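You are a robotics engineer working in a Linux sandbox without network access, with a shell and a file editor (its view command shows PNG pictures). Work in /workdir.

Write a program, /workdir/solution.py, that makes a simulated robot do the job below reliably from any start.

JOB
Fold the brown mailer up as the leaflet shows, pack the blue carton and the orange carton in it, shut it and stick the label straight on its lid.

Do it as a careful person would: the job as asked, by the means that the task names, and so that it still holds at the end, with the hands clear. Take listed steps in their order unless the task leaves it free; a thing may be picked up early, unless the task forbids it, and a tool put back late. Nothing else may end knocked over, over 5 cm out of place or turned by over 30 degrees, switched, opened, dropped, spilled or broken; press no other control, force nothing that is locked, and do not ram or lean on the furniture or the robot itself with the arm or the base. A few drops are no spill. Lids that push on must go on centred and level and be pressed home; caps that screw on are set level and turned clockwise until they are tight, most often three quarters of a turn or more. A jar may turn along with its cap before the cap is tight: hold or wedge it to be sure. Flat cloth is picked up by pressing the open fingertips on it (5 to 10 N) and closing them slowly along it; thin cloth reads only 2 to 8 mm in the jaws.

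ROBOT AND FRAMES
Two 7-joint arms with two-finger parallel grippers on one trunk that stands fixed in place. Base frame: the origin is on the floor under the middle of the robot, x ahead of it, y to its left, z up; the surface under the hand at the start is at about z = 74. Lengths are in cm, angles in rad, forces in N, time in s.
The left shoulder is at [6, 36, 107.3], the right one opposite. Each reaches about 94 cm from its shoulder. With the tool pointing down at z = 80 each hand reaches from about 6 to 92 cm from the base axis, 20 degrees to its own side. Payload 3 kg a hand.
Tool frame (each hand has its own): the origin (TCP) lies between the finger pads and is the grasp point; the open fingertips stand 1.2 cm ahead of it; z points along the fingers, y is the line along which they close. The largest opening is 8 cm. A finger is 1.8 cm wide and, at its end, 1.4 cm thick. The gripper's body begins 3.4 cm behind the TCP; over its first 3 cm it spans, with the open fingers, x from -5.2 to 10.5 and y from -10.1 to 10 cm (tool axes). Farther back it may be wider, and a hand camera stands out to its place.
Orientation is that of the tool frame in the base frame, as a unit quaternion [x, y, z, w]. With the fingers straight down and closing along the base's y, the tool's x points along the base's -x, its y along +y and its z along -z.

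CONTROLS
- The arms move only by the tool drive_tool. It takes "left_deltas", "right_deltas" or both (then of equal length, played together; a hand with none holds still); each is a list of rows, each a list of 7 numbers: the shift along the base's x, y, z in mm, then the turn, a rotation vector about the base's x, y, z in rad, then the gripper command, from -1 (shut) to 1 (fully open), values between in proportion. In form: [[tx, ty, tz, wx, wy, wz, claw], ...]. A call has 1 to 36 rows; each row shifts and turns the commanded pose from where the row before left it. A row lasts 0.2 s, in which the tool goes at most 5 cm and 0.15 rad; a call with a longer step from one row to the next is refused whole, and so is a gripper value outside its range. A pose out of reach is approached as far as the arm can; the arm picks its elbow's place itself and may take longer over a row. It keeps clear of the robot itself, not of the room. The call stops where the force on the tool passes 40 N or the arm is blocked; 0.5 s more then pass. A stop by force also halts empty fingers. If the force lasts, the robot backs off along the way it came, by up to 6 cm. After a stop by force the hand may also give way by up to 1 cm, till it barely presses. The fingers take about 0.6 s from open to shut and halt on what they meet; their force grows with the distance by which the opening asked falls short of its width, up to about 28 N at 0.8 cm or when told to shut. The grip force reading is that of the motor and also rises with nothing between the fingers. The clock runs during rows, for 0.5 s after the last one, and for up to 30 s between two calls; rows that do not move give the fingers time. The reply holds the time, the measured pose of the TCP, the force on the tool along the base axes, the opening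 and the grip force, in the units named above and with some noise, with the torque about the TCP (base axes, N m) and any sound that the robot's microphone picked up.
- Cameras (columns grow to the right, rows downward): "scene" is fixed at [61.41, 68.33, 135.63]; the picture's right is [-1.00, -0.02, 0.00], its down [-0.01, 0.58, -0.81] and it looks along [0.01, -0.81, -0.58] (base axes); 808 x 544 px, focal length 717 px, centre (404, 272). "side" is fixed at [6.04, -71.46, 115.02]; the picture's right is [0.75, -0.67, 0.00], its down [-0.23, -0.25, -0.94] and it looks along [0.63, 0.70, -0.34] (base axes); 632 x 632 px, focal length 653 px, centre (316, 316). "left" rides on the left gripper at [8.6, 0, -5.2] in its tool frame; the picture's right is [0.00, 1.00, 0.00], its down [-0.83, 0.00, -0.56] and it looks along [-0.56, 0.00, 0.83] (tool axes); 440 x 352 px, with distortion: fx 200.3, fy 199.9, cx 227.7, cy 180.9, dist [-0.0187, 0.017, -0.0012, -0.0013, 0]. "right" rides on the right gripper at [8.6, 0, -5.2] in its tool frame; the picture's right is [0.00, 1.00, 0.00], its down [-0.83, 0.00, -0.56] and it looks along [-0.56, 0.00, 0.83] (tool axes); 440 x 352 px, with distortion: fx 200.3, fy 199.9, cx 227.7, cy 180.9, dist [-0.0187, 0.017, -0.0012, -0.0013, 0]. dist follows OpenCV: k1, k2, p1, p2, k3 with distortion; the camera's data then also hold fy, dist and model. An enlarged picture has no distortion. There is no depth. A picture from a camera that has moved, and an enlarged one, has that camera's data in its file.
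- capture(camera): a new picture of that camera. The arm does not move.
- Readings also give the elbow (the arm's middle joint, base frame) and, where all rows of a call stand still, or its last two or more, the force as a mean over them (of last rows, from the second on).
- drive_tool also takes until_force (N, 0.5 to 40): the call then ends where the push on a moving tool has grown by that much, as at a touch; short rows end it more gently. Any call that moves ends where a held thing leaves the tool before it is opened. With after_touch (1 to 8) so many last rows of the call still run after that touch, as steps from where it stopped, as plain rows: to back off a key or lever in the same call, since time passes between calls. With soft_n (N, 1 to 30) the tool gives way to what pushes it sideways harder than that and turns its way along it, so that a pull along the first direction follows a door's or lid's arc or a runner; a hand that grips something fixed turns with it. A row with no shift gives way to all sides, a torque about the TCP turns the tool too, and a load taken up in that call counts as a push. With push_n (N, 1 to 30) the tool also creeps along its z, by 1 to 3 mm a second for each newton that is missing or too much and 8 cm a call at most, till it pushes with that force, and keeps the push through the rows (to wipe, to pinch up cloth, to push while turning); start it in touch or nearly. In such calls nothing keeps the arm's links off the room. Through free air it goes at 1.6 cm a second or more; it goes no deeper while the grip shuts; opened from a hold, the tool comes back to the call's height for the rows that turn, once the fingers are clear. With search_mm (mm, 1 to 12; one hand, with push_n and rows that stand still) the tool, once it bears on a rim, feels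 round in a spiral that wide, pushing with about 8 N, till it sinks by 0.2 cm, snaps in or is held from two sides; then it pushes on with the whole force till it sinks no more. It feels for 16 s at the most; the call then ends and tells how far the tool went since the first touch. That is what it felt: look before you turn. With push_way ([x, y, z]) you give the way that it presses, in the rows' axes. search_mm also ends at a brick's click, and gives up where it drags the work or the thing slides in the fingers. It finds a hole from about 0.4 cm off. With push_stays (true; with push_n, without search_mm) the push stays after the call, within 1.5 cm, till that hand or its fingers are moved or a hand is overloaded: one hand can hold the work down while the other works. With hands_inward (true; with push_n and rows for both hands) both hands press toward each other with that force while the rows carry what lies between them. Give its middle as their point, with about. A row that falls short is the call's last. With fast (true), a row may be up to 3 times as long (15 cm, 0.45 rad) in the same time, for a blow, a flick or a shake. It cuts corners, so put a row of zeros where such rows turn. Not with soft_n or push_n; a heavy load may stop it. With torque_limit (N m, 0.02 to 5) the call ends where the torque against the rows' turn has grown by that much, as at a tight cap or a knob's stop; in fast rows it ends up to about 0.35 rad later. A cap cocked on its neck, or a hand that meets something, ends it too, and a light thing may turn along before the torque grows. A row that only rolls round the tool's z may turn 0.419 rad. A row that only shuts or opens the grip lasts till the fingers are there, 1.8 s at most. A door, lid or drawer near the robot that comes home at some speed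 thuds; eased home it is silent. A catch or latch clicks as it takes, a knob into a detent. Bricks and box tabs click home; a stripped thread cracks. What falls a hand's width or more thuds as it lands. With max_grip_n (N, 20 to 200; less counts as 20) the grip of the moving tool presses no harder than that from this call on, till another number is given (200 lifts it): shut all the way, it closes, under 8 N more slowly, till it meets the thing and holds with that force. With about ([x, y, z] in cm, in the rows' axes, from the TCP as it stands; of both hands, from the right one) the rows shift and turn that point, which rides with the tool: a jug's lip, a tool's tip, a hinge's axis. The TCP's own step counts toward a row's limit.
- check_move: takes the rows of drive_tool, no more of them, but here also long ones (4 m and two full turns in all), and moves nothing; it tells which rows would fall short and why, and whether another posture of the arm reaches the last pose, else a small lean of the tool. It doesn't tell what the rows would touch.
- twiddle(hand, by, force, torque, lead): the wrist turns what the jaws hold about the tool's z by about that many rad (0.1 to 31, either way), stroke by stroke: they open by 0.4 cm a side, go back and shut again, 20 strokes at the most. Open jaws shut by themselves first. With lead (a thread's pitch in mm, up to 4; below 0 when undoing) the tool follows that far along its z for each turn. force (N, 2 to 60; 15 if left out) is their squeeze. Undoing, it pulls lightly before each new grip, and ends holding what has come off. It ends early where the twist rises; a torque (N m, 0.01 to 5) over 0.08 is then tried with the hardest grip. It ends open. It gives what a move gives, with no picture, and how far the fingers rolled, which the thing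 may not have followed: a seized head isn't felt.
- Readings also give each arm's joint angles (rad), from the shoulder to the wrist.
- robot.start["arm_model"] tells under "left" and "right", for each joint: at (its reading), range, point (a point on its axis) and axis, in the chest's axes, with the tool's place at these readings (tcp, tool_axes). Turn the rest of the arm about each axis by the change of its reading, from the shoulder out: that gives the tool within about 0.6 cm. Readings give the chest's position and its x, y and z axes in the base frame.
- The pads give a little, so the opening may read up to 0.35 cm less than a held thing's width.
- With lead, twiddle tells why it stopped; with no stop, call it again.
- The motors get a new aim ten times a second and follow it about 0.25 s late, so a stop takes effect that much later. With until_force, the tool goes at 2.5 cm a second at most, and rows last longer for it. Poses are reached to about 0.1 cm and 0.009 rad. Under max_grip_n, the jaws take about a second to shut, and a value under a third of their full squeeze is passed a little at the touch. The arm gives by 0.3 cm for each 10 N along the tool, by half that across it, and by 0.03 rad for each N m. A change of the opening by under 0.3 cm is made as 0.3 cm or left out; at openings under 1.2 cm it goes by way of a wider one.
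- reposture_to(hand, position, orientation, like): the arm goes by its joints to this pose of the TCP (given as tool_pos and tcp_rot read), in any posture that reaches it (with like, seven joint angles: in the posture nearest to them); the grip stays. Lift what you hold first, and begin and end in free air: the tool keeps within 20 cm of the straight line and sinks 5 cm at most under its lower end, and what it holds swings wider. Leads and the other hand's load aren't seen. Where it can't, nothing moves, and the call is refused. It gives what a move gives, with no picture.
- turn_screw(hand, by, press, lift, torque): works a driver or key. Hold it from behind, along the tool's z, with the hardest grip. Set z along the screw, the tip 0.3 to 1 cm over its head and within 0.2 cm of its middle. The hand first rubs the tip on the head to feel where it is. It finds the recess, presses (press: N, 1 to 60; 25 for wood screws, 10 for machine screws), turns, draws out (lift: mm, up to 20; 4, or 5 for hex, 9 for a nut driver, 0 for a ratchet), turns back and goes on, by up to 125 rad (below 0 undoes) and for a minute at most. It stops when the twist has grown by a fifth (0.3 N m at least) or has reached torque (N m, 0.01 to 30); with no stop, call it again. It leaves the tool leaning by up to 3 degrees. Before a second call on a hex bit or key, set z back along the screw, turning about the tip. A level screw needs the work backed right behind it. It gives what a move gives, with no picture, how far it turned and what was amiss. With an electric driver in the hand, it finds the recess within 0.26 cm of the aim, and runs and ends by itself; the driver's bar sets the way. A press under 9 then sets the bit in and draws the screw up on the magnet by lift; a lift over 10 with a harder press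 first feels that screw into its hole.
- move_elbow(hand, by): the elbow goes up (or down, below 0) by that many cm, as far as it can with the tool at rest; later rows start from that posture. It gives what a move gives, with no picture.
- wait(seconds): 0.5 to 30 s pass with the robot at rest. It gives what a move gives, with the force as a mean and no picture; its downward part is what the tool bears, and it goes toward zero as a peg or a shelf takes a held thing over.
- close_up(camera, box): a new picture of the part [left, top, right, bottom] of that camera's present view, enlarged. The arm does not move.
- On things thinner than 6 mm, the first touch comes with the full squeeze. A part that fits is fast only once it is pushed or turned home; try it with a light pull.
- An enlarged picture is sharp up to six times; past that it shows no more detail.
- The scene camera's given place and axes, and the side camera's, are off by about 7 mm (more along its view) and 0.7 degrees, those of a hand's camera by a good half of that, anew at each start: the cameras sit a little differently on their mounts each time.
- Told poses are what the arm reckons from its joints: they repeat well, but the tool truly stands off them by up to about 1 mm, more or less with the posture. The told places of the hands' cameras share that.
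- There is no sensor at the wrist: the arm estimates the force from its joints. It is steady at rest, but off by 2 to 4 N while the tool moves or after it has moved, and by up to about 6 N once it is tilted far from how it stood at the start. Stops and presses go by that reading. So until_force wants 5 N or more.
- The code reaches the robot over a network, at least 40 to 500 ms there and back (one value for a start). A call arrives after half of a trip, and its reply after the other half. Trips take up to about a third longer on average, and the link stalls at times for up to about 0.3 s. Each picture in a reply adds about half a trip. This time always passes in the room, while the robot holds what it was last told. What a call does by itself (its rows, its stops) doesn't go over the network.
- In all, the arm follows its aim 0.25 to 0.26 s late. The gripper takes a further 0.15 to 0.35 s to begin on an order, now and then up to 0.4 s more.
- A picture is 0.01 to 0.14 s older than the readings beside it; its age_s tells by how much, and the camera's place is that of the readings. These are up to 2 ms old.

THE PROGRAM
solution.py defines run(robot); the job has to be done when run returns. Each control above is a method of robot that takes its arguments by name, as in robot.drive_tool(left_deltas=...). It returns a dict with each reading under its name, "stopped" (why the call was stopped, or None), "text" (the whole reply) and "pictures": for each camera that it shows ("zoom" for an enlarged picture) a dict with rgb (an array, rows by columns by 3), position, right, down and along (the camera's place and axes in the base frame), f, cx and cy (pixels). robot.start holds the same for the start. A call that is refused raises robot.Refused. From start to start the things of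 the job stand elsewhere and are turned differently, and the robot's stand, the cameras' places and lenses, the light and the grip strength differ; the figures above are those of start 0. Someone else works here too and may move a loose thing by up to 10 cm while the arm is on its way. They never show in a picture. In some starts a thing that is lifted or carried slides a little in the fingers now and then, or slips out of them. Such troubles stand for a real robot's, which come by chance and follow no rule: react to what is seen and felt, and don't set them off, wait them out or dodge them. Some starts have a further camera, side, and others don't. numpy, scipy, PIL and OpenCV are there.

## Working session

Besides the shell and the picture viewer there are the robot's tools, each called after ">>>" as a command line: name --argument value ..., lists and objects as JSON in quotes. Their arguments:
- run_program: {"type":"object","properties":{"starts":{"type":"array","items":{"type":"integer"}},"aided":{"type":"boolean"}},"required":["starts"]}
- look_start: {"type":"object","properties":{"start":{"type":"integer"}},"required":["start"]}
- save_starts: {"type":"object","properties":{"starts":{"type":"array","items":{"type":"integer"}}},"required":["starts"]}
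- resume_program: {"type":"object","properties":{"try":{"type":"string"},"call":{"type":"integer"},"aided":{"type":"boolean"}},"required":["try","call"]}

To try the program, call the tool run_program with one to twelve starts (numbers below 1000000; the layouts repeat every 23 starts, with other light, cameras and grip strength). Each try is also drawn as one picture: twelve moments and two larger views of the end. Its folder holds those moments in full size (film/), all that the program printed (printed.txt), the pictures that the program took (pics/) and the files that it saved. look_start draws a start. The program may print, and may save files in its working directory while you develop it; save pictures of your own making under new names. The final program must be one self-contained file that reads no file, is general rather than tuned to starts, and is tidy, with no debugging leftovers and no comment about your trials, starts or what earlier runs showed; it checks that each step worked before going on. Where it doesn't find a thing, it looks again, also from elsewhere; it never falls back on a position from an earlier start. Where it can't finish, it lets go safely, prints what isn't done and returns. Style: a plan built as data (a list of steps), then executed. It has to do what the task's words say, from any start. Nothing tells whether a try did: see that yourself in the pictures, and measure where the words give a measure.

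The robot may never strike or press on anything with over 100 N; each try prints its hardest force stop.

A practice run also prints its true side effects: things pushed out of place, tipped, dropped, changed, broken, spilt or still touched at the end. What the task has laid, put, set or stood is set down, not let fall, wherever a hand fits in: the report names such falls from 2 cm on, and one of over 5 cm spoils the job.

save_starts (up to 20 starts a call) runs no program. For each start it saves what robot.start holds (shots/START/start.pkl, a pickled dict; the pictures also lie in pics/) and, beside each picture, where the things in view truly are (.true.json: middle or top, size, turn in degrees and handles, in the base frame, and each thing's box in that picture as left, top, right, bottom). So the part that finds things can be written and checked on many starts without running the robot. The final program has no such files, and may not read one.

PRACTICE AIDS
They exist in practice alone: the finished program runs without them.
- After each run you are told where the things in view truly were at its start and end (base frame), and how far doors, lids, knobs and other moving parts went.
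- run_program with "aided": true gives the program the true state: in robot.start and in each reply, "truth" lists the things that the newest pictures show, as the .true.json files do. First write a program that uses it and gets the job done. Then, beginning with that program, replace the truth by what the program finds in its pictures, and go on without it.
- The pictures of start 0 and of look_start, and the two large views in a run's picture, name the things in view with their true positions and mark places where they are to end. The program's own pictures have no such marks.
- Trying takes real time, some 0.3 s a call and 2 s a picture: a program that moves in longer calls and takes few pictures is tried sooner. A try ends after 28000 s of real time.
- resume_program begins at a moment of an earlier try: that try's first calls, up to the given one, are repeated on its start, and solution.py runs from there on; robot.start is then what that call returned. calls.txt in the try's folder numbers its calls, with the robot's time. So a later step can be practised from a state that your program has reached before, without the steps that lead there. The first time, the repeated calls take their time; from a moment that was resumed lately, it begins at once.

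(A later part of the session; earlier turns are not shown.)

```bash
cd /workdir && cat src/p8.py | sed -n 330,620p
```

```text
                  [rest.shifted(10, 0, 14), rest.shifted(z=5)])
        self.hold_down(OTHER[hand], rest, 20)
        self.move(hand, [start.shifted(y=-4), start], speed=15)
        self.box.update({"front": 85, "left front ear": -15, "right front ear": -15})
        self.move(hand, [*map(ramp, steps(fold, 140, 10))], speed=3)
        self.arms.press(hand, 24, 7)
        self.creased.add("front")
        self.arms.ease_off(hand, 1.5)
        self.move(hand, [self.here(hand).shifted(0, -1.5, 1.5), ramp(80).shifted(0, -3, 6)], speed=12)
        self.arms.ease_off(OTHER[hand])

    def raise_back(self):
        """Tilt the mailer by its front wall, get a finger under the lid, and raise the back wall."""
        grip, start = wall_grip(3, self.box["front"]), behind_lid(26)
        self.take_wall("left", grip, [Pose(vec(25, 14, 16), stance(), 0), start.shifted(7, 0, 4)])
        self.move("left", [grip.turned(about(Y, tilt), 20 * X) for tilt in (6, 12, 17)],
                  [start.shifted(x=6)], speed=8, dwell=0.4)
        self.box.update({"back": 42, "lid": 5, "left wing": 0, "right wing": 5})
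        self.move("right", [start], speed=8)
        resting = grip.turned(about(X, 13), vec(0, -FLOOR_EDGE, -0.2))
        self.move("left", [resting], speed=5, dwell=0.2)
        self.move("left", [resting.opened(3)], dwell=0.4)
        self.move("left", [resting.opened(3).shifted(y=-1.5).level(10), ON_FLOOR.shifted(z=9)], speed=15)
        self.move("left", [ON_FLOOR.shifted(z=2.2)], speed=10)
        self.arms.feel("left", Frame(**self.box).pose(ON_FLOOR.shifted(z=-0.6).on("left")))
        self.arms.press("left", 16, 1.4)
        self.move("right", [*map(behind_lid, steps(26, 92, 9))], speed=10, dwell=2)
        self.move("right", [*map(behind_lid, steps(92, 36, 10)), behind_lid(34).shifted(x=8)], speed=12)
        self.arms.ease_off("left")

    def fold_back(self):
        """Bend the back wall over by the lid and press it down, so that it springs back to upright."""
        first = max(self.box["back"] + self.box.get("lid", 0) / 2 - 14, 28)
        start = behind_lid(first)
        self.move("left", [ON_FLAP.shifted(z=10), ON_FLAP.shifted(z=5)],
                  [Pose(vec(26, 12, 18), stance(), 0), start.shifted(9, 0, 2)])
        self.hold_down("left", ON_FLAP, 20)
        self.box.update({"back": 86, "left back ear": -15, "right back ear": -15})
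        self.move("right", [start.shifted(x=5), *map(behind_lid, steps(first, 145, 8))], speed=9)
        self.move("right", [*map(over_back_wall, (143, 151, 160))], speed=3, dwell=7)
        self.creased.add("back")
        self.move("right", [over_back_wall(140), *map(behind_lid, steps(130, 68, 10)), behind_lid(66).shifted(9, 0, 2)],
                  speed=12)
        self.arms.ease_off("left")

    def carry(self, place):
        """Draw the mailer to one of its places by the front wall."""
        hand, grip = "right" if self.box["y"] > -17 else "left", wall_grip(3, self.box["front"])
        self.take_wall(hand, grip)
        self.move(hand, [grip.shifted(z=0.3)], speed=5)
        self.box.update(self.places[place])
        self.move(hand, [grip.shifted(z=0.3), grip], speed=10, spin=20)
        self.leave_wall(hand)

    def fold_ears(self, hand):
        """Sweep this side's ears inward, well past square, while the other hand holds its flap."""
        self.arms.reposture(hand, self.arms.aim[hand], swivel=1)
        self.move(OTHER[hand], [ON_FLAP.shifted(z=10), ON_FLAP.shifted(z=5)])
        self.hold_down(OTHER[hand], ON_FLAP)
        if self.box[f"{hand} back ear"] <= SQUARE_ENOUGH:
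            self.sweep_back_ear(hand)
        self.sweep_front_ear(hand)
        self.arms.ease_off(OTHER[hand])

    def sweep_back_ear(self, hand):
        if self.box["back"] > 81:
            self.nudge_lid(hand, -1, 25)
        self.box.update({"back": 79, f"{hand} back ear": 86})
        ear = partial(on_ear, 1, wall=79)
        start, rest = ear(-30), ear(78)
        self.move(hand, [start.shifted(5, 0, 14), start.shifted(4, 0, 7)])
        self.move(hand, [start.shifted(x=4), start.shifted(x=2), start], speed=12)
        self.move(hand, [*map(ear, steps(-12.5, 150, 12.5))], speed=6, dwell=5)
        self.move(hand, [*map(ear, steps(150, 78, 18)), rest.shifted(0, -0.5, 2), rest.shifted(1, -1.5, 7)], speed=12)

    def sweep_front_ear(self, hand):
        self.box[f"{hand} front ear"] = 86
        ear = partial(on_ear, -1, wall=np.clip(self.box["front"], 78, 88))
        start = ear(-28)
        self.move(hand, [start.shifted(0, -1, 8), start.shifted(y=-1), start])
        self.move(hand, [*map(ear, steps(-28, 145, 12))], speed=7, dwell=5)
        self.move(hand, [*map(ear, steps(145, 70, 18)), ear(70).shifted(z=8)], speed=12)

    def side_turn(self, hand):
        """How far the side flap's three creases are folded in all."""
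        return sum(self.box.get(f"{hand} {name}", 0) for name in SIDE_CREASES)

    def has_clicked(self, hand):
        return self.arms.clicks > self.clicks_before.get(hand, math.inf)

    def side_is_locked(self, hand):
        return self.has_clicked(hand) and self.side_turn(hand) > 240

    def fold_side(self, hand):
        """Fold the side flap over the ears, roll its inner wall down and lock it."""
        outer, turn = self.box.get(f"{hand} outer", 0), self.side_turn(hand)
        self.take_wall(OTHER[hand], SIDE_GRIP)
        if turn < 240:
            self.clicks_before[hand] = self.arms.clicks
            if self.side_is_locked(OTHER[hand]) or self.box.get("lid", 0) > 2:
                self.nudge_lid(hand, -1, 38)
            else:
                self.nudge_lid(hand, 1, 20)
        self.box.update({f"{hand} {name}": 90 for name in SIDE_CREASES})
        if turn < 100:
            self.hook_flap(hand, (outer + turn) / 2)
        if turn < 240:
            start = flap_roll(80)
            self.move(hand, [start.shifted(4, 0, 4), start.shifted(4, 0, -1.2), start.shifted(-2, 0, -0.5),
                             *map(flap_roll, steps(115, 150, 12))], speed=12)
            self.move(hand, [flap_roll(turn) for turn in steps(150, 240, 7)], speed=5)
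        else:
            self.move(hand, [astride_side(8.3, 0, 4).level(12), astride_side(8.3, 0, 4)], speed=12)
        self.lock_side(hand)

    def nudge_lid(self, hand, way, lean):
        """Push the lid forward, which rights the back wall, or backward, out of a flap's way."""
        start = lid_nudge(way, -20).shifted(y=3 * way)
        self.move(hand, [start.shifted(10, 0, 4), start.shifted(8, 0, 2), start])
        self.move(hand, [lid_nudge(way, angle) for angle in steps(-20, lean, 12)], speed=8, dwell=2)
        self.move(hand, [lid_nudge(way, angle) for angle in steps(lean, -15, 18)]
                  + [lid_nudge(way, -15).shifted(10, 0, 2)], speed=14)

    def hook_flap(self, hand, first):
        """Tilt the mailer to get a finger under the side flap, and bend the flap over the ears."""
        tilt, pivot = max(14 - first, 0), 9 if self.side_is_locked(OTHER[hand]) else 20

        def finger(turn, angle):
            return flap_hook(turn).turned(about(Y, -angle), -pivot * X)

        def holder(angle):
            return SIDE_GRIP.turned(about(Y, angle), pivot * X)

        start = finger(first, tilt)
        self.move(hand, [start.shifted(4, 0, 7), start.shifted(4, 0, 2)])
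        self.move(hand, [start.shifted(4, 0, -0.5)], [holder(angle) for angle in steps(0, tilt, 5)], speed=8, dwell=0.4)
        self.move(hand, [start.shifted(z=-0.5), start], speed=8)
        shares = steps(0, 1, 0.15)[1:]
        self.move(hand, [finger(first + 55 * share, tilt * (1 - share)) for share in shares],
                  [holder(tilt * (1 - share)) for share in shares], speed=6)
        self.move(hand, [flap_hook(turn) for turn in steps(first + 55, 190, 11)], speed=7, dwell=2)
        self.move(hand, [*map(flap_hook, steps(190, 100, 18)), flap_hook(100).shifted(2, 0, 3.5)], speed=12)

    def lock_side(self, hand):
        """Press the doubled wall's tabs home; if they do not click, again with the back wall righted."""
        holder = OTHER[hand]
        self.press_side(hand)
        if not self.has_clicked(hand):
            self.leave_wall(holder)
            start = lid_nudge(1, -20).shifted(y=3)
            self.move(holder, [start.shifted(9, -8, 4), start.shifted(8, 0, 2), start])
            self.move(holder, [lid_nudge(1, angle) for angle in steps(-20, 14, 12)], speed=6)
            self.press_side(hand)
            self.move(holder, [lid_nudge(1, -15), lid_nudge(1, -15).shifted(10, 0, 2)], speed=12)
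        self.move(hand, [self.here(hand).opened(7)], dwell=0.6)
        self.move(hand, [astride_side(8.5, 0, 7).level(10)], speed=12)
        if self.here(holder).at[2] < 6:
            self.leave_wall(holder)

    def press_side(self, hand):
        """Squeeze the doubled wall while rocking it, then press it down with the palm, at last with a loose grip."""
        self.move(hand, [astride_side(8.05, -2, 2.3)], speed=3, dwell=0.2)
        with suppress(Trouble):
            self.move(hand, [astride_side(8.2, 3, 1.2), astride_side(8.4, 7, 0.5), astride_side(8.5, 12, 0.3),
                             astride_side(8.5, 0, 0.3)], speed=1, spin=9)
        for gap in (0.7, 1.4):
            self.move(hand, [astride_side(8.5, 0, gap)], speed=3, spin=20, dwell=0.4)
            self.arms.press(hand, 28, 2.4)
            self.arms.ease_off(hand, 0.7)
            if not self.has_clicked(hand):
                break

    def fold_wing(self, hand):
        """Sweep the wing forward and squeeze it against the lid."""
        start = on_wing(-25)
        self.take_wall(OTHER[hand], wall_grip(3),
                       [Pose(vec(27, 6, 22), stance(0, 20), 7), start.shifted(8, 0, 6)])
        self.box[f"{hand} wing"] = 85
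        self.move(hand, [start.shifted(x=4), start], speed=12)
        self.move(hand, [on_wing(fold) for fold in steps(0, 135, 15)], speed=8)
        self.move(hand, [wing_squeeze(3.6), wing_squeeze(1.9)], speed=5, dwell=1.6)
        self.move(hand, [on_wing(130), on_wing(100), on_wing(70), on_wing(70).shifted(x=3)], speed=10)
        self.move(hand, [self.here(hand).shifted(x=10)], speed=15)
        self.leave_wall(OTHER[hand])

    def kink_tuck(self):
        """Take the tuck flap deep between the fingers and bend it forward."""
        fold = self.box.get("tuck", 0)
        start = tuck_grip(self.box.get("lid", 0), fold)
        self.move("left", [start.opened(8).shifted(x=10, z=7), start.opened(8).shifted(z=7)])
        self.confirm("left")
        self.box.update(lid=0, tuck=25)
        self.move("left", [start.opened(8)], speed=8)
        self.move("left", [start], dwell=0.2)
        self.move("left", [tuck_grip(-2, angle).shifted(z=-0.3) for angle in steps(fold, 52, 9)],
                  speed=4, spin=20, dwell=2)
        self.move("left", [tuck_grip(-2, 40), tuck_grip(-2, 28)], speed=6)
        self.move("left", [tuck_grip(-2, 28).opened(8)], dwell=0.6)
        self.move("left", [tuck_grip(-2, 28).opened(8).shifted(y=-1.5, z=7)], speed=12)

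    def fold_tuck(self):
        """Fold the kinked tuck flap down with the palm."""
        fold = self.box["tuck"]
        start = on_tuck_edge(self.box.get("lid", 0), fold).shifted(z=0.6)
        self.move("left", [start.shifted(x=10, z=6), start.shifted(z=6)])
        self.confirm("left")
        self.box.update(lid=2, tuck=48)
        self.move("left", [start], speed=8)
        self.move("left", [on_tuck_edge(4, angle) for angle in steps(fold + 10, 90, 9)], speed=3, dwell=1.6)
        self.move("left", [*(on_tuck_edge(4, angle) for angle in (75, 60, 45)), on_tuck_edge(4, 45).shifted(z=7)],
                  speed=10)

    def shut_lid(self):
        """Steer the tuck flap in behind the front wall, against a backstop, and press the lid home."""
        lid, fold = self.box["lid"], self.box["tuck"] - 3
        marks = [(lid + 12 * share ** 1.5, fold + (84 - fold) * share) for share in steps(0, 1, 0.34)]
        marks += [(angle, 85) for angle in range(18, 43, 6) if angle > lid + 14]
        way = [steer(*mark, np.interp(mark[0], [0, 30], [10, 20])) for mark in marks]
        self.move("left", [way[0].shifted(8, 0.5, 5), way[0].shifted(0, 0.5, 4.2)],
                  [Pose(vec(26, 10, 18), stance(0, 20), 0), BACKSTOP.shifted(8, 3, 3), BACKSTOP.shifted(1, 2, 0)])
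        self.confirm("left")
        self.box.update(lid=90, tuck=90)
        self.move("left", way, [BACKSTOP.shifted(1, 2, 0)] * min(len(way) - 1, 4) + [BACKSTOP], speed=6)
        self.move("left", [steer(angle, tuck) for angle, tuck in TUCKING if angle > marks[-1][0]], speed=3.5)
        self.move("left", [lid_push(lid) for lid in (72, 76, 80, 85, 89)], speed=5)
        self.move("left", [lid_push(89).level(12)], [BACKSTOP.shifted(1, 2, 0), BACKSTOP.shifted(10, 3, 6)], speed=10)
        thumb = Pose(vec(-1, -3.5, 6.65), stance(90), 0)
        self.move("left", [thumb.level(10), thumb], speed=6, dwell=2)

    # ------------------------------------------------ the label

    def label_is_on(self):
        return all(area_seen([view], "white", self.box, rectangle(-1, 7, -5, 5), LID_HINGE[2]) > 22
                   for view in self.views)

    def see_label(self):
        """Look at the feeder from close above; tells whether the label lies on it."""
        above = Pose(vec(-2, -3, 14), about(X, 14) * stance(-90), 8)
        self.arms.move({"left": [Frame(**self.label).pose(above)]}, dwell=0.4)
        label = find_label_near(self.capture("left"), self.label)
        self.label = label or self.label
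        return label is not None

    def take_label(self):
        """Pinch the label's overhanging end and peel it off its feeder."""
        if not self.see_label():
            self.go_home()
            self.label = find_label(self.overview(), TABLE_HEIGHT, self.table & ~raised_panels(self.box))
            self.go_home()
            if not self.see_label():
                raise Trouble("there is no label on the feeder")
        frame, before, pinched = Frame(**self.label), label_pinch(2, 2.8).shifted(y=-0.15), label_pinch(58, 0)
        for way, speed in (([before.shifted(y=-4, z=8), before.shifted(y=-4)], 22), ([before], 5),
                           ([label_pinch(22, 1.8), label_pinch(42, 1.3), label_pinch(58, 1.3)], 2), ([pinched], 2)):
            self.arms.move({"left": [*map(frame.pose, way)]}, speed, dwell=0.2)
        self.arms.kept_shut = "left"
        self.arms.move({"left": [frame.pose(pinched.shifted(y=y, z=z)) for y, z in ((-0.4, 2.5), (-1.4, 5.5), (-3.4, 8.5))]}, 3)
        if self.see_label():
            self.arms.kept_shut = None
            raise Trouble("the label is still on its feeder")

    def stick_label(self):
        """Lay the label from its free end, hold it down, let go and press it on."""
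        if not self.arms.kept_shut:
            self.take_label()
        laid = label_laying(1, -LABEL_X, 7.7)
        start = label_laying(0, -LABEL_X, 7.7)
        self.move("left", [Pose(vec(0, -3, 21), stance(90), 0), start.shifted(z=6)],
                  [dab(LABEL_X, 2.5).shifted(16, 6, 10)])
        self.confirm("left", "right")
        self.move("left", [start.shifted(z=1)], speed=8)
        self.move("left", [start, laid], speed=3)
        hold = dab(LABEL_X, 2.3)
        self.move("right", [hold.shifted(6, 3, 4), hold.shifted(z=1)])
        self.move("right", [hold.shifted(z=-0.25)], speed=2, dwell=0.6)
        opened, self.arms.kept_shut = laid.shifted(0, 0.55, 0.45).opened(1.4), None
        self.move("left", [opened], speed=2, dwell=0.6)
        self.move("left", [opened.shifted(y=-3.5)], speed=2)
        self.move("left", [opened.shifted(0, -8, 5), HOME.opened(0)], speed=15)
        for x, y in ((0, 0), (0, -2.6), (-1.4, -2.6), (1.4, -2.6), (1.4, 2.6), (-1.4, 2.6)):
            press = dab(LABEL_X + x, y)
            self.move("right", [self.here("right").shifted(z=1), press.shifted(z=0.7), press.shifted(z=-0.3)],
                      speed=5, dwell=0.4)
```

```bash
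cd /workdir && cat src/p6.py; cat src/p4.py | sed -n 1,110p
```

```text
# ---------------------------------------------------------------- hand poses for the folds
# All in the mailer's frame and for the right hand. A fold is 0 when flat and 90 when upright.

FLOOR_EDGE = 5.42
LID_HINGE = vec(0, 5.42, 5.43)
OUTER, INNER = -1, 1


def stance(yaw=0, out=0, back=0):
    """A downward hand, camera in front at yaw 0 and outside at 90, leaning out and back."""
    return about(Z, 90) * attitude(yaw, back, -out)


def fingertips(gap, fingers=(OUTER, INNER), thickness=1.35):
    """The corners of these fingers' end blocks, in the tool frame."""
    return np.array([(x, finger * (gap / 2 + y), z) for finger in fingers
                     for x in (-0.9, 0.9) for y in (0, thickness) for z in (-0.4, 1.2)])


def touching(point, normal, rot, gap=0, corners=None, soft=0.3):
    """The pose in which the foremost of these corners rest on a plane, near the point."""
    corners = rot.apply(fingertips(gap) if corners is None else corners)
    heights = corners @ normal
    weights = np.exp((heights.min() - heights) / soft)
    contact = weights @ corners / weights.sum()
    return Pose(point - contact + normal * (contact @ normal - heights.min()), rot, gap)


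def on_wall(end, fold, x, reach):
    """A point on the outside of the front (end -1) or back (end 1) wall, and its normal."""
    c, s = cos_sin(fold)
    normal = vec(0, end * s, -c)
    return vec(x, end * (FLOOR_EDGE + reach * c), CARD / 2 + reach * s) + normal * CARD / 2, normal


def on_lid(fold, x, reach, inward=0):
    c, s = cos_sin(fold)
    return LID_HINGE + vec(x, -reach * s - inward * c, reach * c - inward * s)


def on_card(x, y, rot):
    """Open fingertips on a panel that lies flat."""
    return touching(vec(x, y, CARD), Z, rot, 8)


HOME = Pose(vec(24, 0, 20), stance(90, out=20), 8)
SIDEWAYS = stance(-90, out=68)
ON_FLOOR = on_card(0, -0.8, stance(back=-8))
ON_FLAP = on_card(17, 0, stance(90, out=24))


def ramp(fold):
    """Closed fingers that raise the overhanging front wall from below."""
    lean = np.interp(fold, [40, 110], [25, 35])
    rot = stance(back=-lean)
    if fold < 90 - lean:
        depth = np.interp(fold, [0, 60], [2.2, 1.5])
        return Pose(on_wall(-1, fold, 3, 5.28)[0] - rot.apply([-0.9, 0, 1.2 - depth]), rot, 0)
    return touching(*on_wall(-1, fold, 3, np.interp(fold, [65, 110], [4.05, 4.2])), rot)


def wall_grip(x, fold=88, out=0):
    """Fingers shut on the front wall."""
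    c, s = cos_sin(fold)
    return Pose(vec(x, -FLOOR_EDGE - 4 * c, CARD / 2 + 4 * s),
                about(X, 90 - fold) * stance(90, out), 0)


SIDE_GRIP = wall_grip(6, out=24)


def behind_lid(fold):
    """Closed fingers that raise the back wall, first by the lid's wing, then close to the lid's hinge."""
    x, reach, swing, out, yaw = (np.interp(fold, [55, 90, 110, 125, 146], values) for values in (
        [10.4, 10, 8, 7, 6.5], [11.9, 11, 9, 7.6, 6.5], [0, 20, 30, 35, 40], [68, 65, 50, 42, 30], [-90, -50, -22, -5, 28]))
    return touching(*on_wall(1, fold, x, reach), about(Z, swing) * stance(yaw, out))


def over_back_wall(fold):
    """The same fingers across the lid's hinge, once the back wall leans far over."""
    return touching(*on_wall(1, fold, 5.5, np.interp(fold, [143, 160], [5.2, 4.4])), behind_lid(146).rot)


def on_ear(end, fold, wall):
    """A finger that sweeps the front (end -1) or back (end 1) ear inward, the hand winding past the lid's wing."""
    wall = np.interp(fold, [0, 25, 75, 105, 150], [wall, 90, 88, wall + 2, wall])
    (cw, sw), (c, s) = cos_sin(wall), cos_sin(fold)
    up, inward = vec(0, end * cw, sw), vec(0, -end * sw, cw)
    along, normal = c * X + s * inward, s * X - c * inward
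    if end < 0:
        rot, gap, corners = stance(0, 17, -3), 0, fingertips(0)
        reach, height = 3.6, np.interp(fold, [30, 105, 150], [1.7, 2.6, 2.2])
    else:
        yaw, out, ahead, reach, height = (np.interp(fold, [-30, 0, 25, 55, 100, 145], values) for values in (
            [78, 68, 50, 33, 20, 13], [31, 29, 24, 15, 10, 10], [6, 11, 19, 18, 16, 18],
            [4, 4, 3.8, 3.6, 3.6, 3.6], [2.6, 2.6, 2.4, 2.2, 2.2, 2.2]))
        rot, gap, corners = stance(yaw, out, -ahead), 8, fingertips(8, [OUTER])
    point = vec(8.55, end * FLOOR_EDGE, CARD / 2) + (height + 0.7) * up + reach * along
    pose = touching(point + normal * CARD / 2, normal, rot, gap, corners, 0.6)
    return pose.level(height - CARD / 2 - rot.apply(corners)[:, 2].min())


def on_flap(turn, reach, y):
    """A point on the outside of the inner wall, once that has turned so far, and its normal."""
    def heading(angle):
        c, s = cos_sin(angle)
        return vec(c, 0, s)

    outer, normal = min(turn, 90), heading(turn - 90)
    crease = vec(8.87, y, CARD / 2) + 5.2 * heading(outer) + 0.76 * heading((outer + turn) / 2)
    return crease + reach * heading(turn) + normal * CARD / 2, normal


def flap_hook(turn):
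    """The outer finger under the side flap, raising it and bending it over the ears."""
    rot = stance(out=np.interp(turn, [0, 65, 110, 180], [42, 22, 18, 20]))
    gap = np.interp(turn, [30, 90], [4.5, 2.2])
    reach = np.interp(turn, [0, 90, 130, 180], [3.7, 3.8, 3.6, 3.1])
    return touching(*on_flap(turn, reach, -0.6), rot, gap, fingertips(gap, [OUTER], 0.7))


def flap_roll(turn):
    """The inner finger rolls the inner wall down while the outer one backs the outer wall."""
    rot, gap = stance(out=np.interp(turn, [80, 120, 190, 250], [22, 14, 12, 0])), 3.0
    contact = on_flap(turn, np.interp(turn, [220, 260], [3.7, 3.05]), -0.4)
    for _ in range(6):
        pose = touching(*contact, rot, gap, fingertips(gap, [INNER]), 0.4)
        pad = (pose.at + rot.apply(fingertips(gap, [OUTER], 0.7)))[:, 0].min()
        gap = max(gap + np.interp(turn, [185, 220], [9.8, 9.1]) - pad, 4.6 if turn < 190 else 1.1)
    return pose


def astride_side(x, out, gap):
    """Fingers on both faces of a doubled side wall."""
    return Pose(vec(x, -0.4, 3.1), stance(out=out), gap)


def lid_nudge(way, lean):
    """Closed fingers that push the upright lid forward (way 1) or backward (-1) by its wing."""
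    return touching(on_lid(way * lean, 9.7, 7.8, -way * CARD / 2),
                    on_lid(way * lean, 0, 0, -way) - LID_HINGE, stance(90, out=26))


def on_wing(fold):
    """The front finger of a sideways hand, sweeping the wing forward."""
    lid = np.interp(fold, [-5, 10, 70, 100, 130], [-5, 5, 2, -6, -10])
    c, s = cos_sin(fold)
    normal = s * X - c * (on_lid(lid, 0, 0, 1) - LID_HINGE)
    point = on_lid(lid, 7.75 + 3.2 * c, 6.6, 3.2 * s) + normal * CARD / 2
    return touching(point, normal, SIDEWAYS, 7, fingertips(7, [OUTER]), 0.5)


def wing_squeeze(gap):
    """Both fingers squeeze the folded wing against the lid."""
    return Pose(vec(6.1, on_lid(-6, 0, 6.6, (gap - CARD) / 2)[1], on_wing(140).at[2]), SIDEWAYS, gap)


def on_tuck(lid, fold, reach):
    """A point on the outside of the tuck flap, and its normal."""
    c, s = cos_sin(lid + fold)
    normal = vec(0, c, s)
    return on_lid(lid, 0, 10.45) + reach * vec(0, -s, c) + normal * CARD / 2, normal


def tuck_grip(lid, fold):
    """Fingers shut on the tuck flap, their tips near its crease."""
    point, normal = on_tuck(lid, fold, 1.7)
    return Pose(point - normal * CARD / 2 - X, stance(90, back=-lid - fold), 0)


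def on_tuck_edge(lid, fold):
    """The palm on the tuck flap's free edge."""
    rot = stance(90, back=-np.interp(fold, [20, 90], [0, 10]))
    return Pose(on_tuck(lid, fold, 4.7)[0] + vec(-1, 0.6, 0) + 3.55 * rot.apply(Z), rot, 8)


def steer(lid, fold, lean=None):
    """The front fingertip on the tuck flap, the back one on the lid or, with lean, above it."""
    tip = on_tuck(lid, fold, 2.7)[0]
    span = on_lid(lid, 0, 5, -CARD / 2) - tip
    lean = math.degrees(math.atan2(-span[2], span[1])) if lean is None else lean
    gap, (c, s) = np.linalg.norm(span), cos_sin(lean)
    return Pose(tip + vec(-1, gap / 2 * c + 1.2 * s, 1.2 * c - gap / 2 * s), stance(90, back=lean), gap)


def lid_push(lid):
    """The back fingertip alone pushes the lid down."""
    return Pose(on_lid(lid, -1, 5, -CARD / 2) + vec(0, -4, 1.2), stance(90), 8)


BACKSTOP = touching(vec(5.3, 5.57, 4.1), Y, about(Z, 22) * SIDEWAYS, soft=0.1)


def label_pinch(slope, gap):
    """In the label's frame: the lower finger raises its overhanging end to this slope."""
    c, s = cos_sin(slope)
    lean = about(X, 33)
    end = vec(0, FEEDER_EDGE, 0) + (LABEL[1] / 2 + FEEDER_EDGE) * vec(0, -c, s)
    return Pose(end + lean.apply(Y) * gap / 2, lean * stance(-90), gap)


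def label_laying(share, x, hang, lean=38):
    """The label's free end touches the shut lid at share 0; at 1 it lies on it."""
    c, s = cos_sin(lean)
    top, clearance = LID_HINGE[2] + CARD / 2, 1.2 * c + 1.35 * s + 0.15
    end = LABEL[1] / 2 - 0.2
    first = vec(x, end - hang * s, top + hang * c)
    last = vec(x, end - hang + clearance / c * (1 - s), top + clearance)
    return Pose(first + (last - first) * share, about(X, lean) * stance(90), 0)


def dab(x, y):
    """Closed fingers that come from the back and side and rest on the shut lid."""
    return touching(vec(x, y, LID_HINGE[2] + CARD / 2), Z, about(Z, 35) * stance(90, out=52))

# ---------------------------------------------------------------- finding things

CELL = 0.5
GRID = np.dstack(np.meshgrid(np.arange(25, 115, CELL), np.arange(-70, 60, CELL), indexing="ij"))
STAMP = np.dstack(np.meshgrid(*[np.arange(-48, 48.1, CELL)] * 2, indexing="ij"))


def from_above(views, colour, height):
    """For each cell of a level plane, how many of the views see this colour there."""
    points = np.dstack([GRID, np.full(GRID.shape[:2], height)])
    votes = np.zeros(GRID.shape[:2], np.float32)
    for view in views:
        pixels = view.project(points)
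        votes += view.holds(pixels) & (sample(view.mask(colour).astype(np.float32), pixels) > 0.5)
    return votes


def footprint(solids, grid=GRID):
    mask = np.zeros(grid.shape[:2], np.uint8)
    for corners in solids:
        cells = np.round((corners[:, :2] - grid[0, 0])[:, ::-1] / CELL * 16).astype(np.int32)
        cv2.fillConvexPoly(mask, cv2.convexHull(cells), 1, shift=4)
    return mask > 0


def covered(evidence, solids_of, yaw):
    """For each cell, the sum of the evidence under a shape that stands there."""
    stamp = footprint(solids_of(dict(x=0, y=0, z=0, yaw=yaw)), STAMP)
    margin = min(np.argwhere(stamp).min(), len(stamp) - 1 - np.argwhere(stamp).max())
    stamp = stamp[margin:len(stamp) - margin, margin:len(stamp) - margin].astype(np.float32)
    return cv2.filter2D(evidence.astype(np.float32), -1, stamp, borderType=cv2.BORDER_CONSTANT)


def best_place(layers, yaws, z):
    """The state in which the layers' shapes cover the most of their evidence, and its area."""
    scores = np.array([sum(covered(*layer, yaw) for layer in layers) for yaw in yaws])
    turn, *cell = np.unravel_index(scores.argmax(), scores.shape)
    x, y = GRID[tuple(cell)]
    return dict(x=x, y=y, z=z, yaw=yaws[turn]), scores.max() * CELL ** 2


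def value_at(layer, points):
    return sample(layer.astype(np.float32), (points[..., :2] - GRID[0, 0])[..., ::-1] / CELL)


def closed(mask, size):
    return cv2.morphologyEx(mask.astype(np.uint8), cv2.MORPH_CLOSE, np.ones((size, size))) > 0


def find_table(views, z):
    """The cells of the table top, and the x of its front edge."""
    green = ndimage.binary_opening(from_above(views, "table", z) > 0)
    fronts = GRID[green.argmax(0), 0, 0][green.sum(0) * CELL > 10]
    if len(fronts) * CELL < 30:
        raise Trouble("the table is not in sight")
    edge = np.percentile(fronts, 35) - CELL / 2
    strip = GRID[green & (GRID[..., 0] > edge + 1) & (GRID[..., 0] < edge + 12)]
    right, left = np.percentile(strip[:, 1], [0.5, 99.5])
    return (GRID[..., 0] > edge) & (GRID[..., 1] > right) & (GRID[..., 1] < left), edge


def find_mailer(views, state, swing, within=True):
    """Roughly where the mailer is, folded as in this state and turned by up to swing from it."""
    card, table = (from_above(views, colour, state["z"]).clip(0, 1) for colour in ("card", "table"))
    place, area = best_place([(card * within - table, lambda place: mailer_solids({**state, **place}))],
                             state["yaw"] + steps(-swing, swing, 5), state["z"])
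    if area < 90:
        raise Trouble("the mailer is not in sight")
    return {**state, **place, "yaw": wrap(place["yaw"])}


def likeness(views):
    """The function that scores a mailer's state: card where it has panels, each evenly lit."""
    layers = []
    for view in views:
        card = view.mask("card")
        gain = np.where(ndimage.binary_dilation(card), 1, np.where(view.mask("table"), -1, -0.5))
        layers.append((view, card, gain, np.log(view.hsv[..., 2] + 0.02)))

    def score(state):
        solids, total = mailer_solids(state), 0.0
        for view, card, gain, brightness in layers:
            panels = view.render(solids)
            drawn = panels > 0
            numbers, shades = panels[drawn & card], brightness[drawn & card]
            means = np.bincount(numbers, shades) / np.bincount(numbers).clip(1)
            total += gain[drawn].sum() - (4 * (shades - means[numbers]) ** 2).clip(0, 0.7).sum()
        return total

    return score


def mount_errors(views, hand_error):
    return {(view.camera, i): hand_error * (1 if view.camera in HANDS else 2) for view in views for i in range(6)}


def fit_mailer(views, state, loose, reaches=(12, 8, 5, 3, 2, 2)):
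    """The state refined on the mailer's outline, and the share of the outline that matches."""
    spread = dict(x=1, y=1, yaw=4, **dict.fromkeys(loose, 6)) | mount_errors(views, 0.1)
    fit, match = fit_outline(views, [view.mask("card") for view in views], mailer_solids, state, spread, reaches)
    return {name: fit[name] for name in state}, match


def track_mailer(views, expected, loose):
    """The state that is most like the pictures, where only the pose and the loose folds may differ."""
    score, state = likeness(views), expected

    def merit(trial):
        return score(trial) - sum(min(abs(trial[name] - expected[name]), 40) for name in loose)
```

```bash
cd /workdir && cat src/p4.py | sed -n 110,190p; cat src/p2.py; cat t70.py t71.py; cat dev.py; ls -d runs/* | tail -15
```

```text
        return score(trial) - sum(min(abs(trial[name] - expected[name]), 40) for name in loose)

    def best(changes):
        return max([state] + [{**state, **change} for change in changes], key=merit)

    def shifts(offsets):
        return [dict(x=state["x"] + x, y=state["y"] + y, yaw=state["yaw"] + 5 * turn) for x, y, turn in offsets]

    state = best([fit_mailer(views, state, loose)[0], *shifts(product(steps(-8, 8, 4), repeat=3))])
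    for stride in (1.5, 0.8, 0.4):
        for _ in range(3):
            state = best(shifts(np.vstack([np.eye(3), -np.eye(3)]) * stride))
        state = best([fit_mailer(views, state, loose)[0]])
        for side in HANDS:
            if f"{side} outer" in loose:
                state = best({f"{side} outer": outer, f"{side} top": bend, f"{side} inner": bend}
                             for outer, bend in product((0, 30, 60, 90), repeat=2))
        for name in loose:
            state = best({name: angle} for angle in np.arange(-30 + 8 * stride, 105, 12))
        state = best([fit_mailer(views, state, loose)[0]])
    return fit_mailer(views, state, loose, (4, 3, 2, 2))


def fit_carton(views, state, spread):
    regions = [closed(~(view.mask("table") | view.mask("card")), 5) for view in views]
    return fit_outline(views, regions, block(*CARTON), state, spread, (10, 6, 4, 3, 3))


def find_carton(views, colour, z, within):
    """Where this carton lies: an island of its size and colour among the given cells."""
    covered_up = from_above(views, "table", z + CARTON[2]) == 0
    tinted = (from_above(views, colour, z + CARTON[2] / 2) > 0) & within
    island = covered_up & within & (ndimage.distance_transform_edt(~tinted) * CELL < 4)
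    apron = block(CARTON[0] + 5, CARTON[1] + 5, 0)
    layers = [(island + 0.4 * covered_up, block(*CARTON)), (-0.4 * covered_up, apron)]
    state, area = best_place(layers, range(-90, 90, 10), z)
    if area < 12:
        raise Trouble(f"the {colour} carton is not in sight")
    return fit_carton(views, state, dict(x=1.5, y=1.5, yaw=15))[0]


def find_packed(views, colour, box):
    """The middle of a carton that lies in the mailer, in the mailer's frame."""
    tinted = closed(from_above(views, colour, box["z"] + CARD + CARTON[2]) > 0, 3)
    floor = footprint(mailer_solids(box)[:1])
    state, _ = best_place([(tinted & floor, block(*CARTON))], [box["yaw"]], box["z"])
    return Frame(**box).local_point(Frame(**state).origin)


def area_seen(views, colour, box, outline, height):
    """How much of this colour shows within a level outline of the mailer's frame, in square cm."""
    cells = footprint([Frame(**box).point(prism(outline, 0, 0))])
    return ((from_above(views, colour, box["z"] + height) > 0) & cells).sum() * CELL ** 2


def feeder_top(label):
    """The top of the feeder on which a label lies, its front end overhanging."""
    return [Frame(**label).point(prism(rectangle(-6, 6, FEEDER_EDGE, 10.45), 0, 0))]


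def find_label(views, z, within):
    """Where the label lies on its feeder, searching the given cells."""
    top = z + FEEDER_HEIGHT
    white, dark, green = (from_above(views, c, top) * within for c in ("white", "dark", "table"))
    layers = [(3 * white - dark - green, block(*LABEL, 0)), (dark - 2 * white - green, feeder_top)]
    state, area = best_place(layers, range(-180, 180, 6), top)
    if area < 40:
        raise Trouble("the label is not in sight")
    return state


def find_label_near(view, label):
    """The exact place of a label that is seen from close by, if it still lies on its feeder."""
    z, near = label["z"] - FEEDER_HEIGHT, np.linalg.norm(GRID - [label["x"], label["y"]], axis=2) < 14
    label, _ = fit_outline([view], [ndimage.binary_fill_holes(view.mask("white"))], block(*LABEL, 0),
                           find_label([view], z, near), dict(x=1, y=1, yaw=6), (14, 8, 5, 3, 3))
    return label if area_seen([view], "white", label, rectangle(-2.5, 2.5, -3.75, 3.75), 0) > 20 else None
# ---------------------------------------------------------------- shapes of the things

CARD = 0.3
CARTON = (4.6, 6.8, 2.2)
LABEL = (5.0, 7.5)
FEEDER_HEIGHT = 7.5
FEEDER_EDGE = -1.35  # where the feeder begins under the label

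Panel = namedtuple("Panel", "parent hinge axis corners")


def prism(outline, low, high):
    return np.array([(x, y, z) for z in (low, high) for x, y in outline], float)


def rectangle(left, right, front, back):
    return [(left, front), (right, front), (right, back), (left, back)]


def cut_blank():
    """The mailer's convex panels as they lie flat, each hinged to an earlier one."""
    panels = {}

    def add(name, parent, hinge, axis, outline):
        panels[name] = Panel(parent, vec(*hinge, CARD / 2), vec(*axis, 0), prism(outline, 0, CARD))

    add("floor", None, (0, 0), (1, 0), rectangle(-8.87, 8.87, -5.42, 5.42))
    add("front", "floor", (0, -5.42), (-1, 0), rectangle(-8.55, 8.55, -10.7, -5.42))
    add("back", "floor", (0, 5.42), (1, 0), rectangle(-8.55, 8.55, 5.42, 10.7))
    add("lid", "back", (0, 10.7), (1, 0), rectangle(-7.75, 7.75, 10.7, 21.15))
    tuck = [(7.25, 21.15), (7.25, 23.6), (7.07, 24.5), (6.58, 25.23), (5.85, 25.72), (4.95, 25.9)]
    add("tuck", "lid", (0, 21.15), (1, 0), [(s * x, y) for s in (1, -1) for x, y in tuck])
    ear = [(8.55, 5.7), (13.15, 5.7), (13.55, 6.1), (13.55, 8.9), (11, 10.4), (8.55, 10.5)]
    wing = [(7.75, 20.65), (12.1, 19.05), (12.1, 15.5), (11.1, 13.6), (9.35, 11.6), (7.75, 10.8)]
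    inner = [(14.83, -5.2), (20.1, -4.85), (20.1, 4.85), (14.83, 5.2)]
    for side, s in SIGN.items():
        for name, parent, hinge, outline in (
                ("front ear", "front", 8.55, [(x, -y) for x, y in ear]),
                ("back ear", "back", 8.55, ear),
                ("outer", "floor", 8.87, rectangle(8.87, 14.07, -5.55, 5.55)),
                ("top", f"{side} outer", 14.07, rectangle(14.07, 14.83, -5.2, 5.2)),
                ("inner", f"{side} top", 14.83, inner),
                ("wing", "lid", 7.75, wing)):
            add(f"{side} {name}", parent, (s * hinge, 0), (0, -s), [(s * x, y) for x, y in outline])
    return panels


PANELS = cut_blank()


def mailer_solids(state):
    """The corners of every panel in the base frame; the state holds the folds by name."""
    frame = Frame(state["x"], state["y"], state["z"], state["yaw"])
    placed = {None: (frame.turn.as_matrix(), frame.origin)}
    solids = []
    for name, panel in PANELS.items():
        turn, origin = placed[panel.parent]
        fold = cv2.Rodrigues(panel.axis * math.radians(state.get(name, 0)))[0]
        turn, origin = turn @ fold, origin + turn @ (panel.hinge - fold @ panel.hinge)
        placed[name] = turn, origin
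        solids.append(panel.corners @ turn.T + origin)
    return solids


def block(width, length, height):
    """The solids function of a plain block that stands on its frame's origin."""
    corners = prism(rectangle(-width / 2, width / 2, -length / 2, length / 2), 0, height)
    return lambda state: [Frame(**state).point(corners)]


from ds import *
import sys,re
from tr import trace
for d in sorted(glob.glob('runs/08[25]_*')):
    for f in sorted(glob.glob(d+'/cap_*.pk')):
        D=load(f)
        if D.get('where')=='see_label':
            V=views_of(D)[-1]; t=D['truth']['label']
            if t['centre'][2]>82: continue
            L=find_label_near(V,D['label']); T=dict(x=t['centre'][0],y=t['centre'][1],z=81.5,yaw=t['yaw'])
            if L is None: print(d,'none'); continue
            e=Frame(**L).local_point(vec(*t['centre']))
            log=open(d+'/log.txt').read(); hang=re.findall(r'stick_label:\d+ L.*R\[.*Lb=\([-\d.]+,[-\d.]+,([\d.]+),',log)[:1]; pin=re.findall(r'take_label:\d+ L(\[\S*) Lb=\([-\d.]+,[-\d.]+,([\d.]+),[-\d]+,?(t\d+)?',log)[:3]
            print(d[5:],'true in est frame',e.round(2),'yaw',round(wrap(T['yaw']-L['yaw'],180),1),round(L['yaw']),(round(L['x']),round(L['y'])),hang,pin)
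from ds import *
import sys,re
from tr import trace
for d in sorted(glob.glob('runs/088_*')):
    for f in sorted(glob.glob(d+'/cap_*.pk')):
        D=load(f)
        if D.get('where')=='see_label':
            t=D['truth']['label']
            if t['centre'][2]>82: continue
            F=Frame(x=t['centre'][0],y=t['centre'][1],z=81.5,yaw=t['yaw']); n0=int(f[-6:-3]); out=''
            T={e['n']:e['r'] for e in trace(d[5:])}
            L={int(l.split()[0]):l for l in open(d+'/log.txt') if l[0].isdigit()}
            for n in range(n0+2,n0+5):
                m=re.search(r'Lb=\(([-\d.]+),([-\d.]+),([\d.]+),[-\d]+,?(t\d+)?',L.get(n,''))
                p=F.local_point(vec(*T[n]['left_tool_pos']))[1:].round(2); fo=F.turn.inv().apply(T[n]['left_ft_force'])[1:].round()
                out+=f" |{p}{fo.astype(int)}w{T[n]['left_grip_width']:.2f}"+(f" L{F.local_point(vec(float(m[1]),float(m[2]),74+float(m[3])))[1:].round(1)}{m[4] or ''}" if m else '')
            print(d[14:],re.sub(r'\s+',' ',out))
for s,g in ((2,2.8),(22,1.8),(42,1.3),(58,1.3),(58,0)): print(label_pinch(s,g).at.round(2))

# ======================================================== development hooks (never in the final file)
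import pickle, base64, zlib, sys, time, traceback
np.set_printoptions(precision=2, suppress=True, linewidth=220)
TRACE = open('trace.pk', 'wb')
LOG = open('log.txt', 'w', buffering=1)
def log(*a): print(*a, file=LOG)
LONG = {'front': 'front wall', 'back': 'back wall', 'lid': 'lid', 'tuck': 'tuck flap'}
SHORT = {'front': 'fw', 'back': 'bw', 'lid': 'l', 'tuck': 'tf'}
for _s in HANDS:
    for _k, _v, _a in (('front ear',) * 2 + ('fe',), ('back ear',) * 2 + ('be',), ('outer', 'outer wall', 'o'), ('top', 'wall top', 't'), ('inner', 'inner wall', 'i'), ('wing', 'lid wing', 'w')):
        LONG[f'{_s} {_k}'] = f'{_s} {_v}'; SHORT[f'{_s} {_k}'] = _s[0].upper() + _a
class Spy:
    def __init__(s, robot):
        s.r, s.start, s.Refused, s.n, s.truth, s.said, s.pics = robot, robot.start, robot.Refused, 0, {}, {}, []
        s.note(robot.start)
    def note(s, r):
        s.t = r.get('t', getattr(s, 't', 0))
        for t in r.get('truth') or []: s.truth[t['name'].replace('brown mailer ', '')] = dict(t, t=s.t)
    def folds(s): return {k: s.truth[v]['now'] for k, v in LONG.items() if v in s.truth}
    def state(s, name, z=74):
        t = s.truth[name]; return dict(x=t['centre'][0], y=t['centre'][1], z=z, yaw=t['yaw'])
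    def __getattr__(s, name):
        f = getattr(s.r, name)
        def g(**kw):
            s.n += 1; fr = sys._getframe(1); where = []
            while fr:
                if isinstance(fr.f_locals.get('self'), Job) and fr.f_code.co_name not in ('move', 'capture', '<listcomp>', '<dictcomp>'): where.append(f'{fr.f_code.co_name}:{fr.f_lineno}')
                fr = fr.f_back
            try: r = f(**kw)
            except s.Refused as e: log(s.n, 'REFUSED', where[:2], e); raise
            s.note(r); txt = ''
            pickle.dump(dict(n=s.n, where=where, kw=kw, r={k: v for k, v in r.items() if k not in ('pictures', 'truth', 'text')}), TRACE); TRACE.flush()
            if name in ('capture', 'close_up'): s.pics.append((kw['camera'], next(iter(r['pictures'].values())), s.n))
            else:
                for h in HANDS:
                    if h + '_deltas' in kw or kw.get('hand') == h or np.linalg.norm(r[h + '_ft_force']) > 8:
                        txt += f" {h[0].upper()}{np.round(r[h + '_ft_force']).astype(int).tolist()}w{r[h + '_grip_width']:.1f}".replace(', ', ',')
            now = {SHORT[k]: round(v) for k, v in s.folds().items()}
            for k, a in (('brown mailer', 'M'), ('blue carton', 'B'), ('orange carton', 'O'), ('label', 'Lb')):
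                if k in s.truth:
                    m = s.truth[k]; now[a] = f"({m['centre'][0]},{m['centre'][1]},{m['centre'][2] - 74:.1f},{m['yaw']:.0f}" + (f",t{m['tilt']}" if m.get('tilt') else '') + ')'
            ch = ' '.join(f'{k}={v}' for k, v in now.items() if s.said.get(k, 0) != v); s.said = now
            short = [l for l in r['text'].split('\n') if 'out of reach' in l]
            if txt or ch or name not in ('capture', 'close_up'):
                log(f"{s.n} {s.t:.0f}s {'<'.join(where[:2])}{txt} {ch}", *([f"STOP {r['stopped']}"] if r['stopped'] else []), *short, *([f"HEARD {r['heard']}"] if r.get('heard') else []))
            if r['stopped'] and ('its limit' in r['stopped'] or 'blocked' in r['stopped']) and CFG.get('stoppics', 1):
                for c in ('scene', 'side'):
                    with suppress(s.Refused): s.r.capture(camera=c); s.n += 1
            return r
        return g
def err(s, t, per=360): return vec(s['x'] - t['x'], s['y'] - t['y'], wrap(s['yaw'] - t['yaw'], per))
def save(name, **d): open(name, 'wb').write(zlib.compress(pickle.dumps(d), 1))

class Dev(Job):
    def dump(s, tag, **more):
        r = s.robot; save(f'{tag}_{r.n:03d}.pk', pics=r.pics, truth=r.truth, mounts=s.mounts, step=getattr(s, 'title', ''), reading={k: v for k, v in s.arms.reading.items() if k != 'pictures'}, **more); r.pics = []
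    def capture(s, camera):
        t0 = s.robot.t; view = Job.capture(s, camera)
        if sys._getframe(1).f_code.co_name in ('pick_inside', 'find_again', 'see_label'): s.dump('cap', expected=dict(s.box), cartons=s.cartons, label=s.label, t0=t0, where=sys._getframe(1).f_code.co_name)
        return view
    def survey(s):
        try: Job.survey(s)
        finally: s.dump('survey')
        r = s.robot
        if 'brown mailer' in r.truth:
            log('SURVEY box', err(s.box, r.state('brown mailer')), *[err(s.cartons[c], r.state(c + ' carton'), 180) for c in s.cartons if c + ' carton' in r.truth], 'label', err(s.label, r.state('label')) if 'label' in r.truth else None)
        log('  site', s.places['edge'], 'bench', s.places['bench']['x'])
    def confirm(s, *hands):
        r = s.robot; r.pics = []; expected = dict(s.box); t0 = r.t
        try: Job.confirm(s, *hands)
        finally:
            s.dump('conf', expected=expected, found=dict(s.box), t0=t0)
        if r.truth.get('brown mailer', {}).get('t', -1) >= t0:
            e = err(s.box, r.state('brown mailer'))
            if np.abs(e / [.3, .3, 1.5]).max() > 1: log('CONFIRM err', e)
            if CFG.get('truth', 0) and np.abs(e[:2]).max() > 1: raise Trouble('the mailer has moved')
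    def look(s):
        r = s.robot; expected = dict(s.box); r.pics = []; t0 = r.t
        try: Job.look(s)
        finally:
            if CFG.get('scene', 1): s.capture('scene')
            s.dump('look', expected=expected, found=dict(s.box), t0=t0)
        if 'brown mailer' in r.truth:
            folds = {k: v for k, v in r.folds().items() if r.truth[LONG[k]]['t'] >= t0}; true = {**r.state('brown mailer'), **folds}
            def show(k): d = s.box.get(k, 0) - true[k]; return f"{SHORT[k]}={true[k]:.0f}" + (f"({d:+.0f})" if abs(d) > 4 and not CFG.get('truth', 0) else '')
            log('LOOK', f'{r.t:.0f}s err', err(s.box, true), ' '.join(show(k) for k in folds if abs(true[k] - s.shown.get(k, 0)) > 2.5 or abs(s.box.get(k, 0) - true[k]) > 6)); s.shown = {**s.shown, **folds}
            if CFG.get('truth', 0): s.box.update(true)
        else: log('LOOK', f'{r.t:.0f}s', ' '.join(f'{SHORT.get(k, k)}={v:.{int(k in "xy")}f}' for k, v in s.box.items() if k not in s.locked and k != 'z' and (k in 'xy' or abs(v - s.shown.get(k, 0)) > 2.5))); s.shown = dict(s.box)
    shown = {}
    if CFG.get('truth', 0):
        def is_packed(s, c): return np.abs(Frame(**s.box).local_point(vec(*s.robot.truth[c + ' carton']['centre'])) - [0, 0, 1.4]).clip(0).dot([1 / 9, 1 / 5, 1]) < 1.3
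        def label_is_on(s): return 'label' in s.robot.truth and np.linalg.norm(Frame(**s.box).local_point(vec(*s.robot.truth['label']['centre'])) - [3, 0, 5.6]) < 2
def run(robot):
    spy = Spy(robot)
    if 'left_tool_pos' not in spy.start: spy.start = {**robot.wait(seconds=.5), 'pictures': {}}
    job = Dev(spy); plan = make_plan(job); first = 0
    if 'state' in CFG:
        st = pickle.loads(zlib.decompress(base64.b64decode(CFG['state']))); first = st['step']; spy.n = st['n'] + 1; spy.truth = {**st['truth'], **spy.truth}
        spy.said = {}; job.__dict__.update(st['job']); job.clicks_before = dict.fromkeys(getattr(job, 'clicked', job.clicks_before), -1)
        if 'site' in st['job']: job.places = dict(edge=job.site, bench=job.bench, packing=job.bench, closing=job.closing); job.clicks_before = {h: -1 for h in job.clicked}; job.packed = set(list(CARTON_SLOTS)[:max(first - 12, 0)])
        job.title = 'resume'; job.look()
        if 'after' in CFG: exec(CFG['after'], globals(), dict(job=job))
    for number, step in list(enumerate(plan))[first:CFG.get('upto', 99)]:
        job.title = step.title; log(f'== {number} {step.title} (call {spy.n})')
        save(f'state_{number:02d}.pk', step=number, n=spy.n, truth=spy.truth, job={k: v for k, v in job.__dict__.items() if k not in ('robot', 'arms', 'views')}, aim={h: tuple(p) for h, p in job.arms.aim.items()})
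        try: carry_out(job, step._replace(tries=min(step.tries, CFG.get('tries', 99)) if step.tries <= 3 else step.tries))
        except Trouble as trouble:
            log('GAVE UP', step.title, trouble); print('GAVE UP', step.title, trouble); return
        except Exception: log(traceback.format_exc()); print('CRASH'); return
    save(f'state_{number + 1:02d}.pk', step=number + 1, n=spy.n, truth=spy.truth, job={k: v for k, v in job.__dict__.items() if k not in ('robot', 'arms', 'views')}, aim={h: tuple(p) for h, p in job.arms.aim.items()})
    log('END', spy.t); print('END')
_print = print
def print(*a, **k):
    if 'file' not in k: _print('PRINT', *a, file=LOG)
    if 'file' in k or not str(a[0]).startswith('Could'): _print(*a, **k)
runs/087_start281
runs/087_start284
runs/087_start297
runs/088_start288
runs/088_start289
runs/088_start290
runs/088_start291
runs/088_start292
runs/088_start293
runs/088_start294
runs/088_start295
runs/088_start296
runs/088_start298
runs/088_start299
runs/088_start304
```

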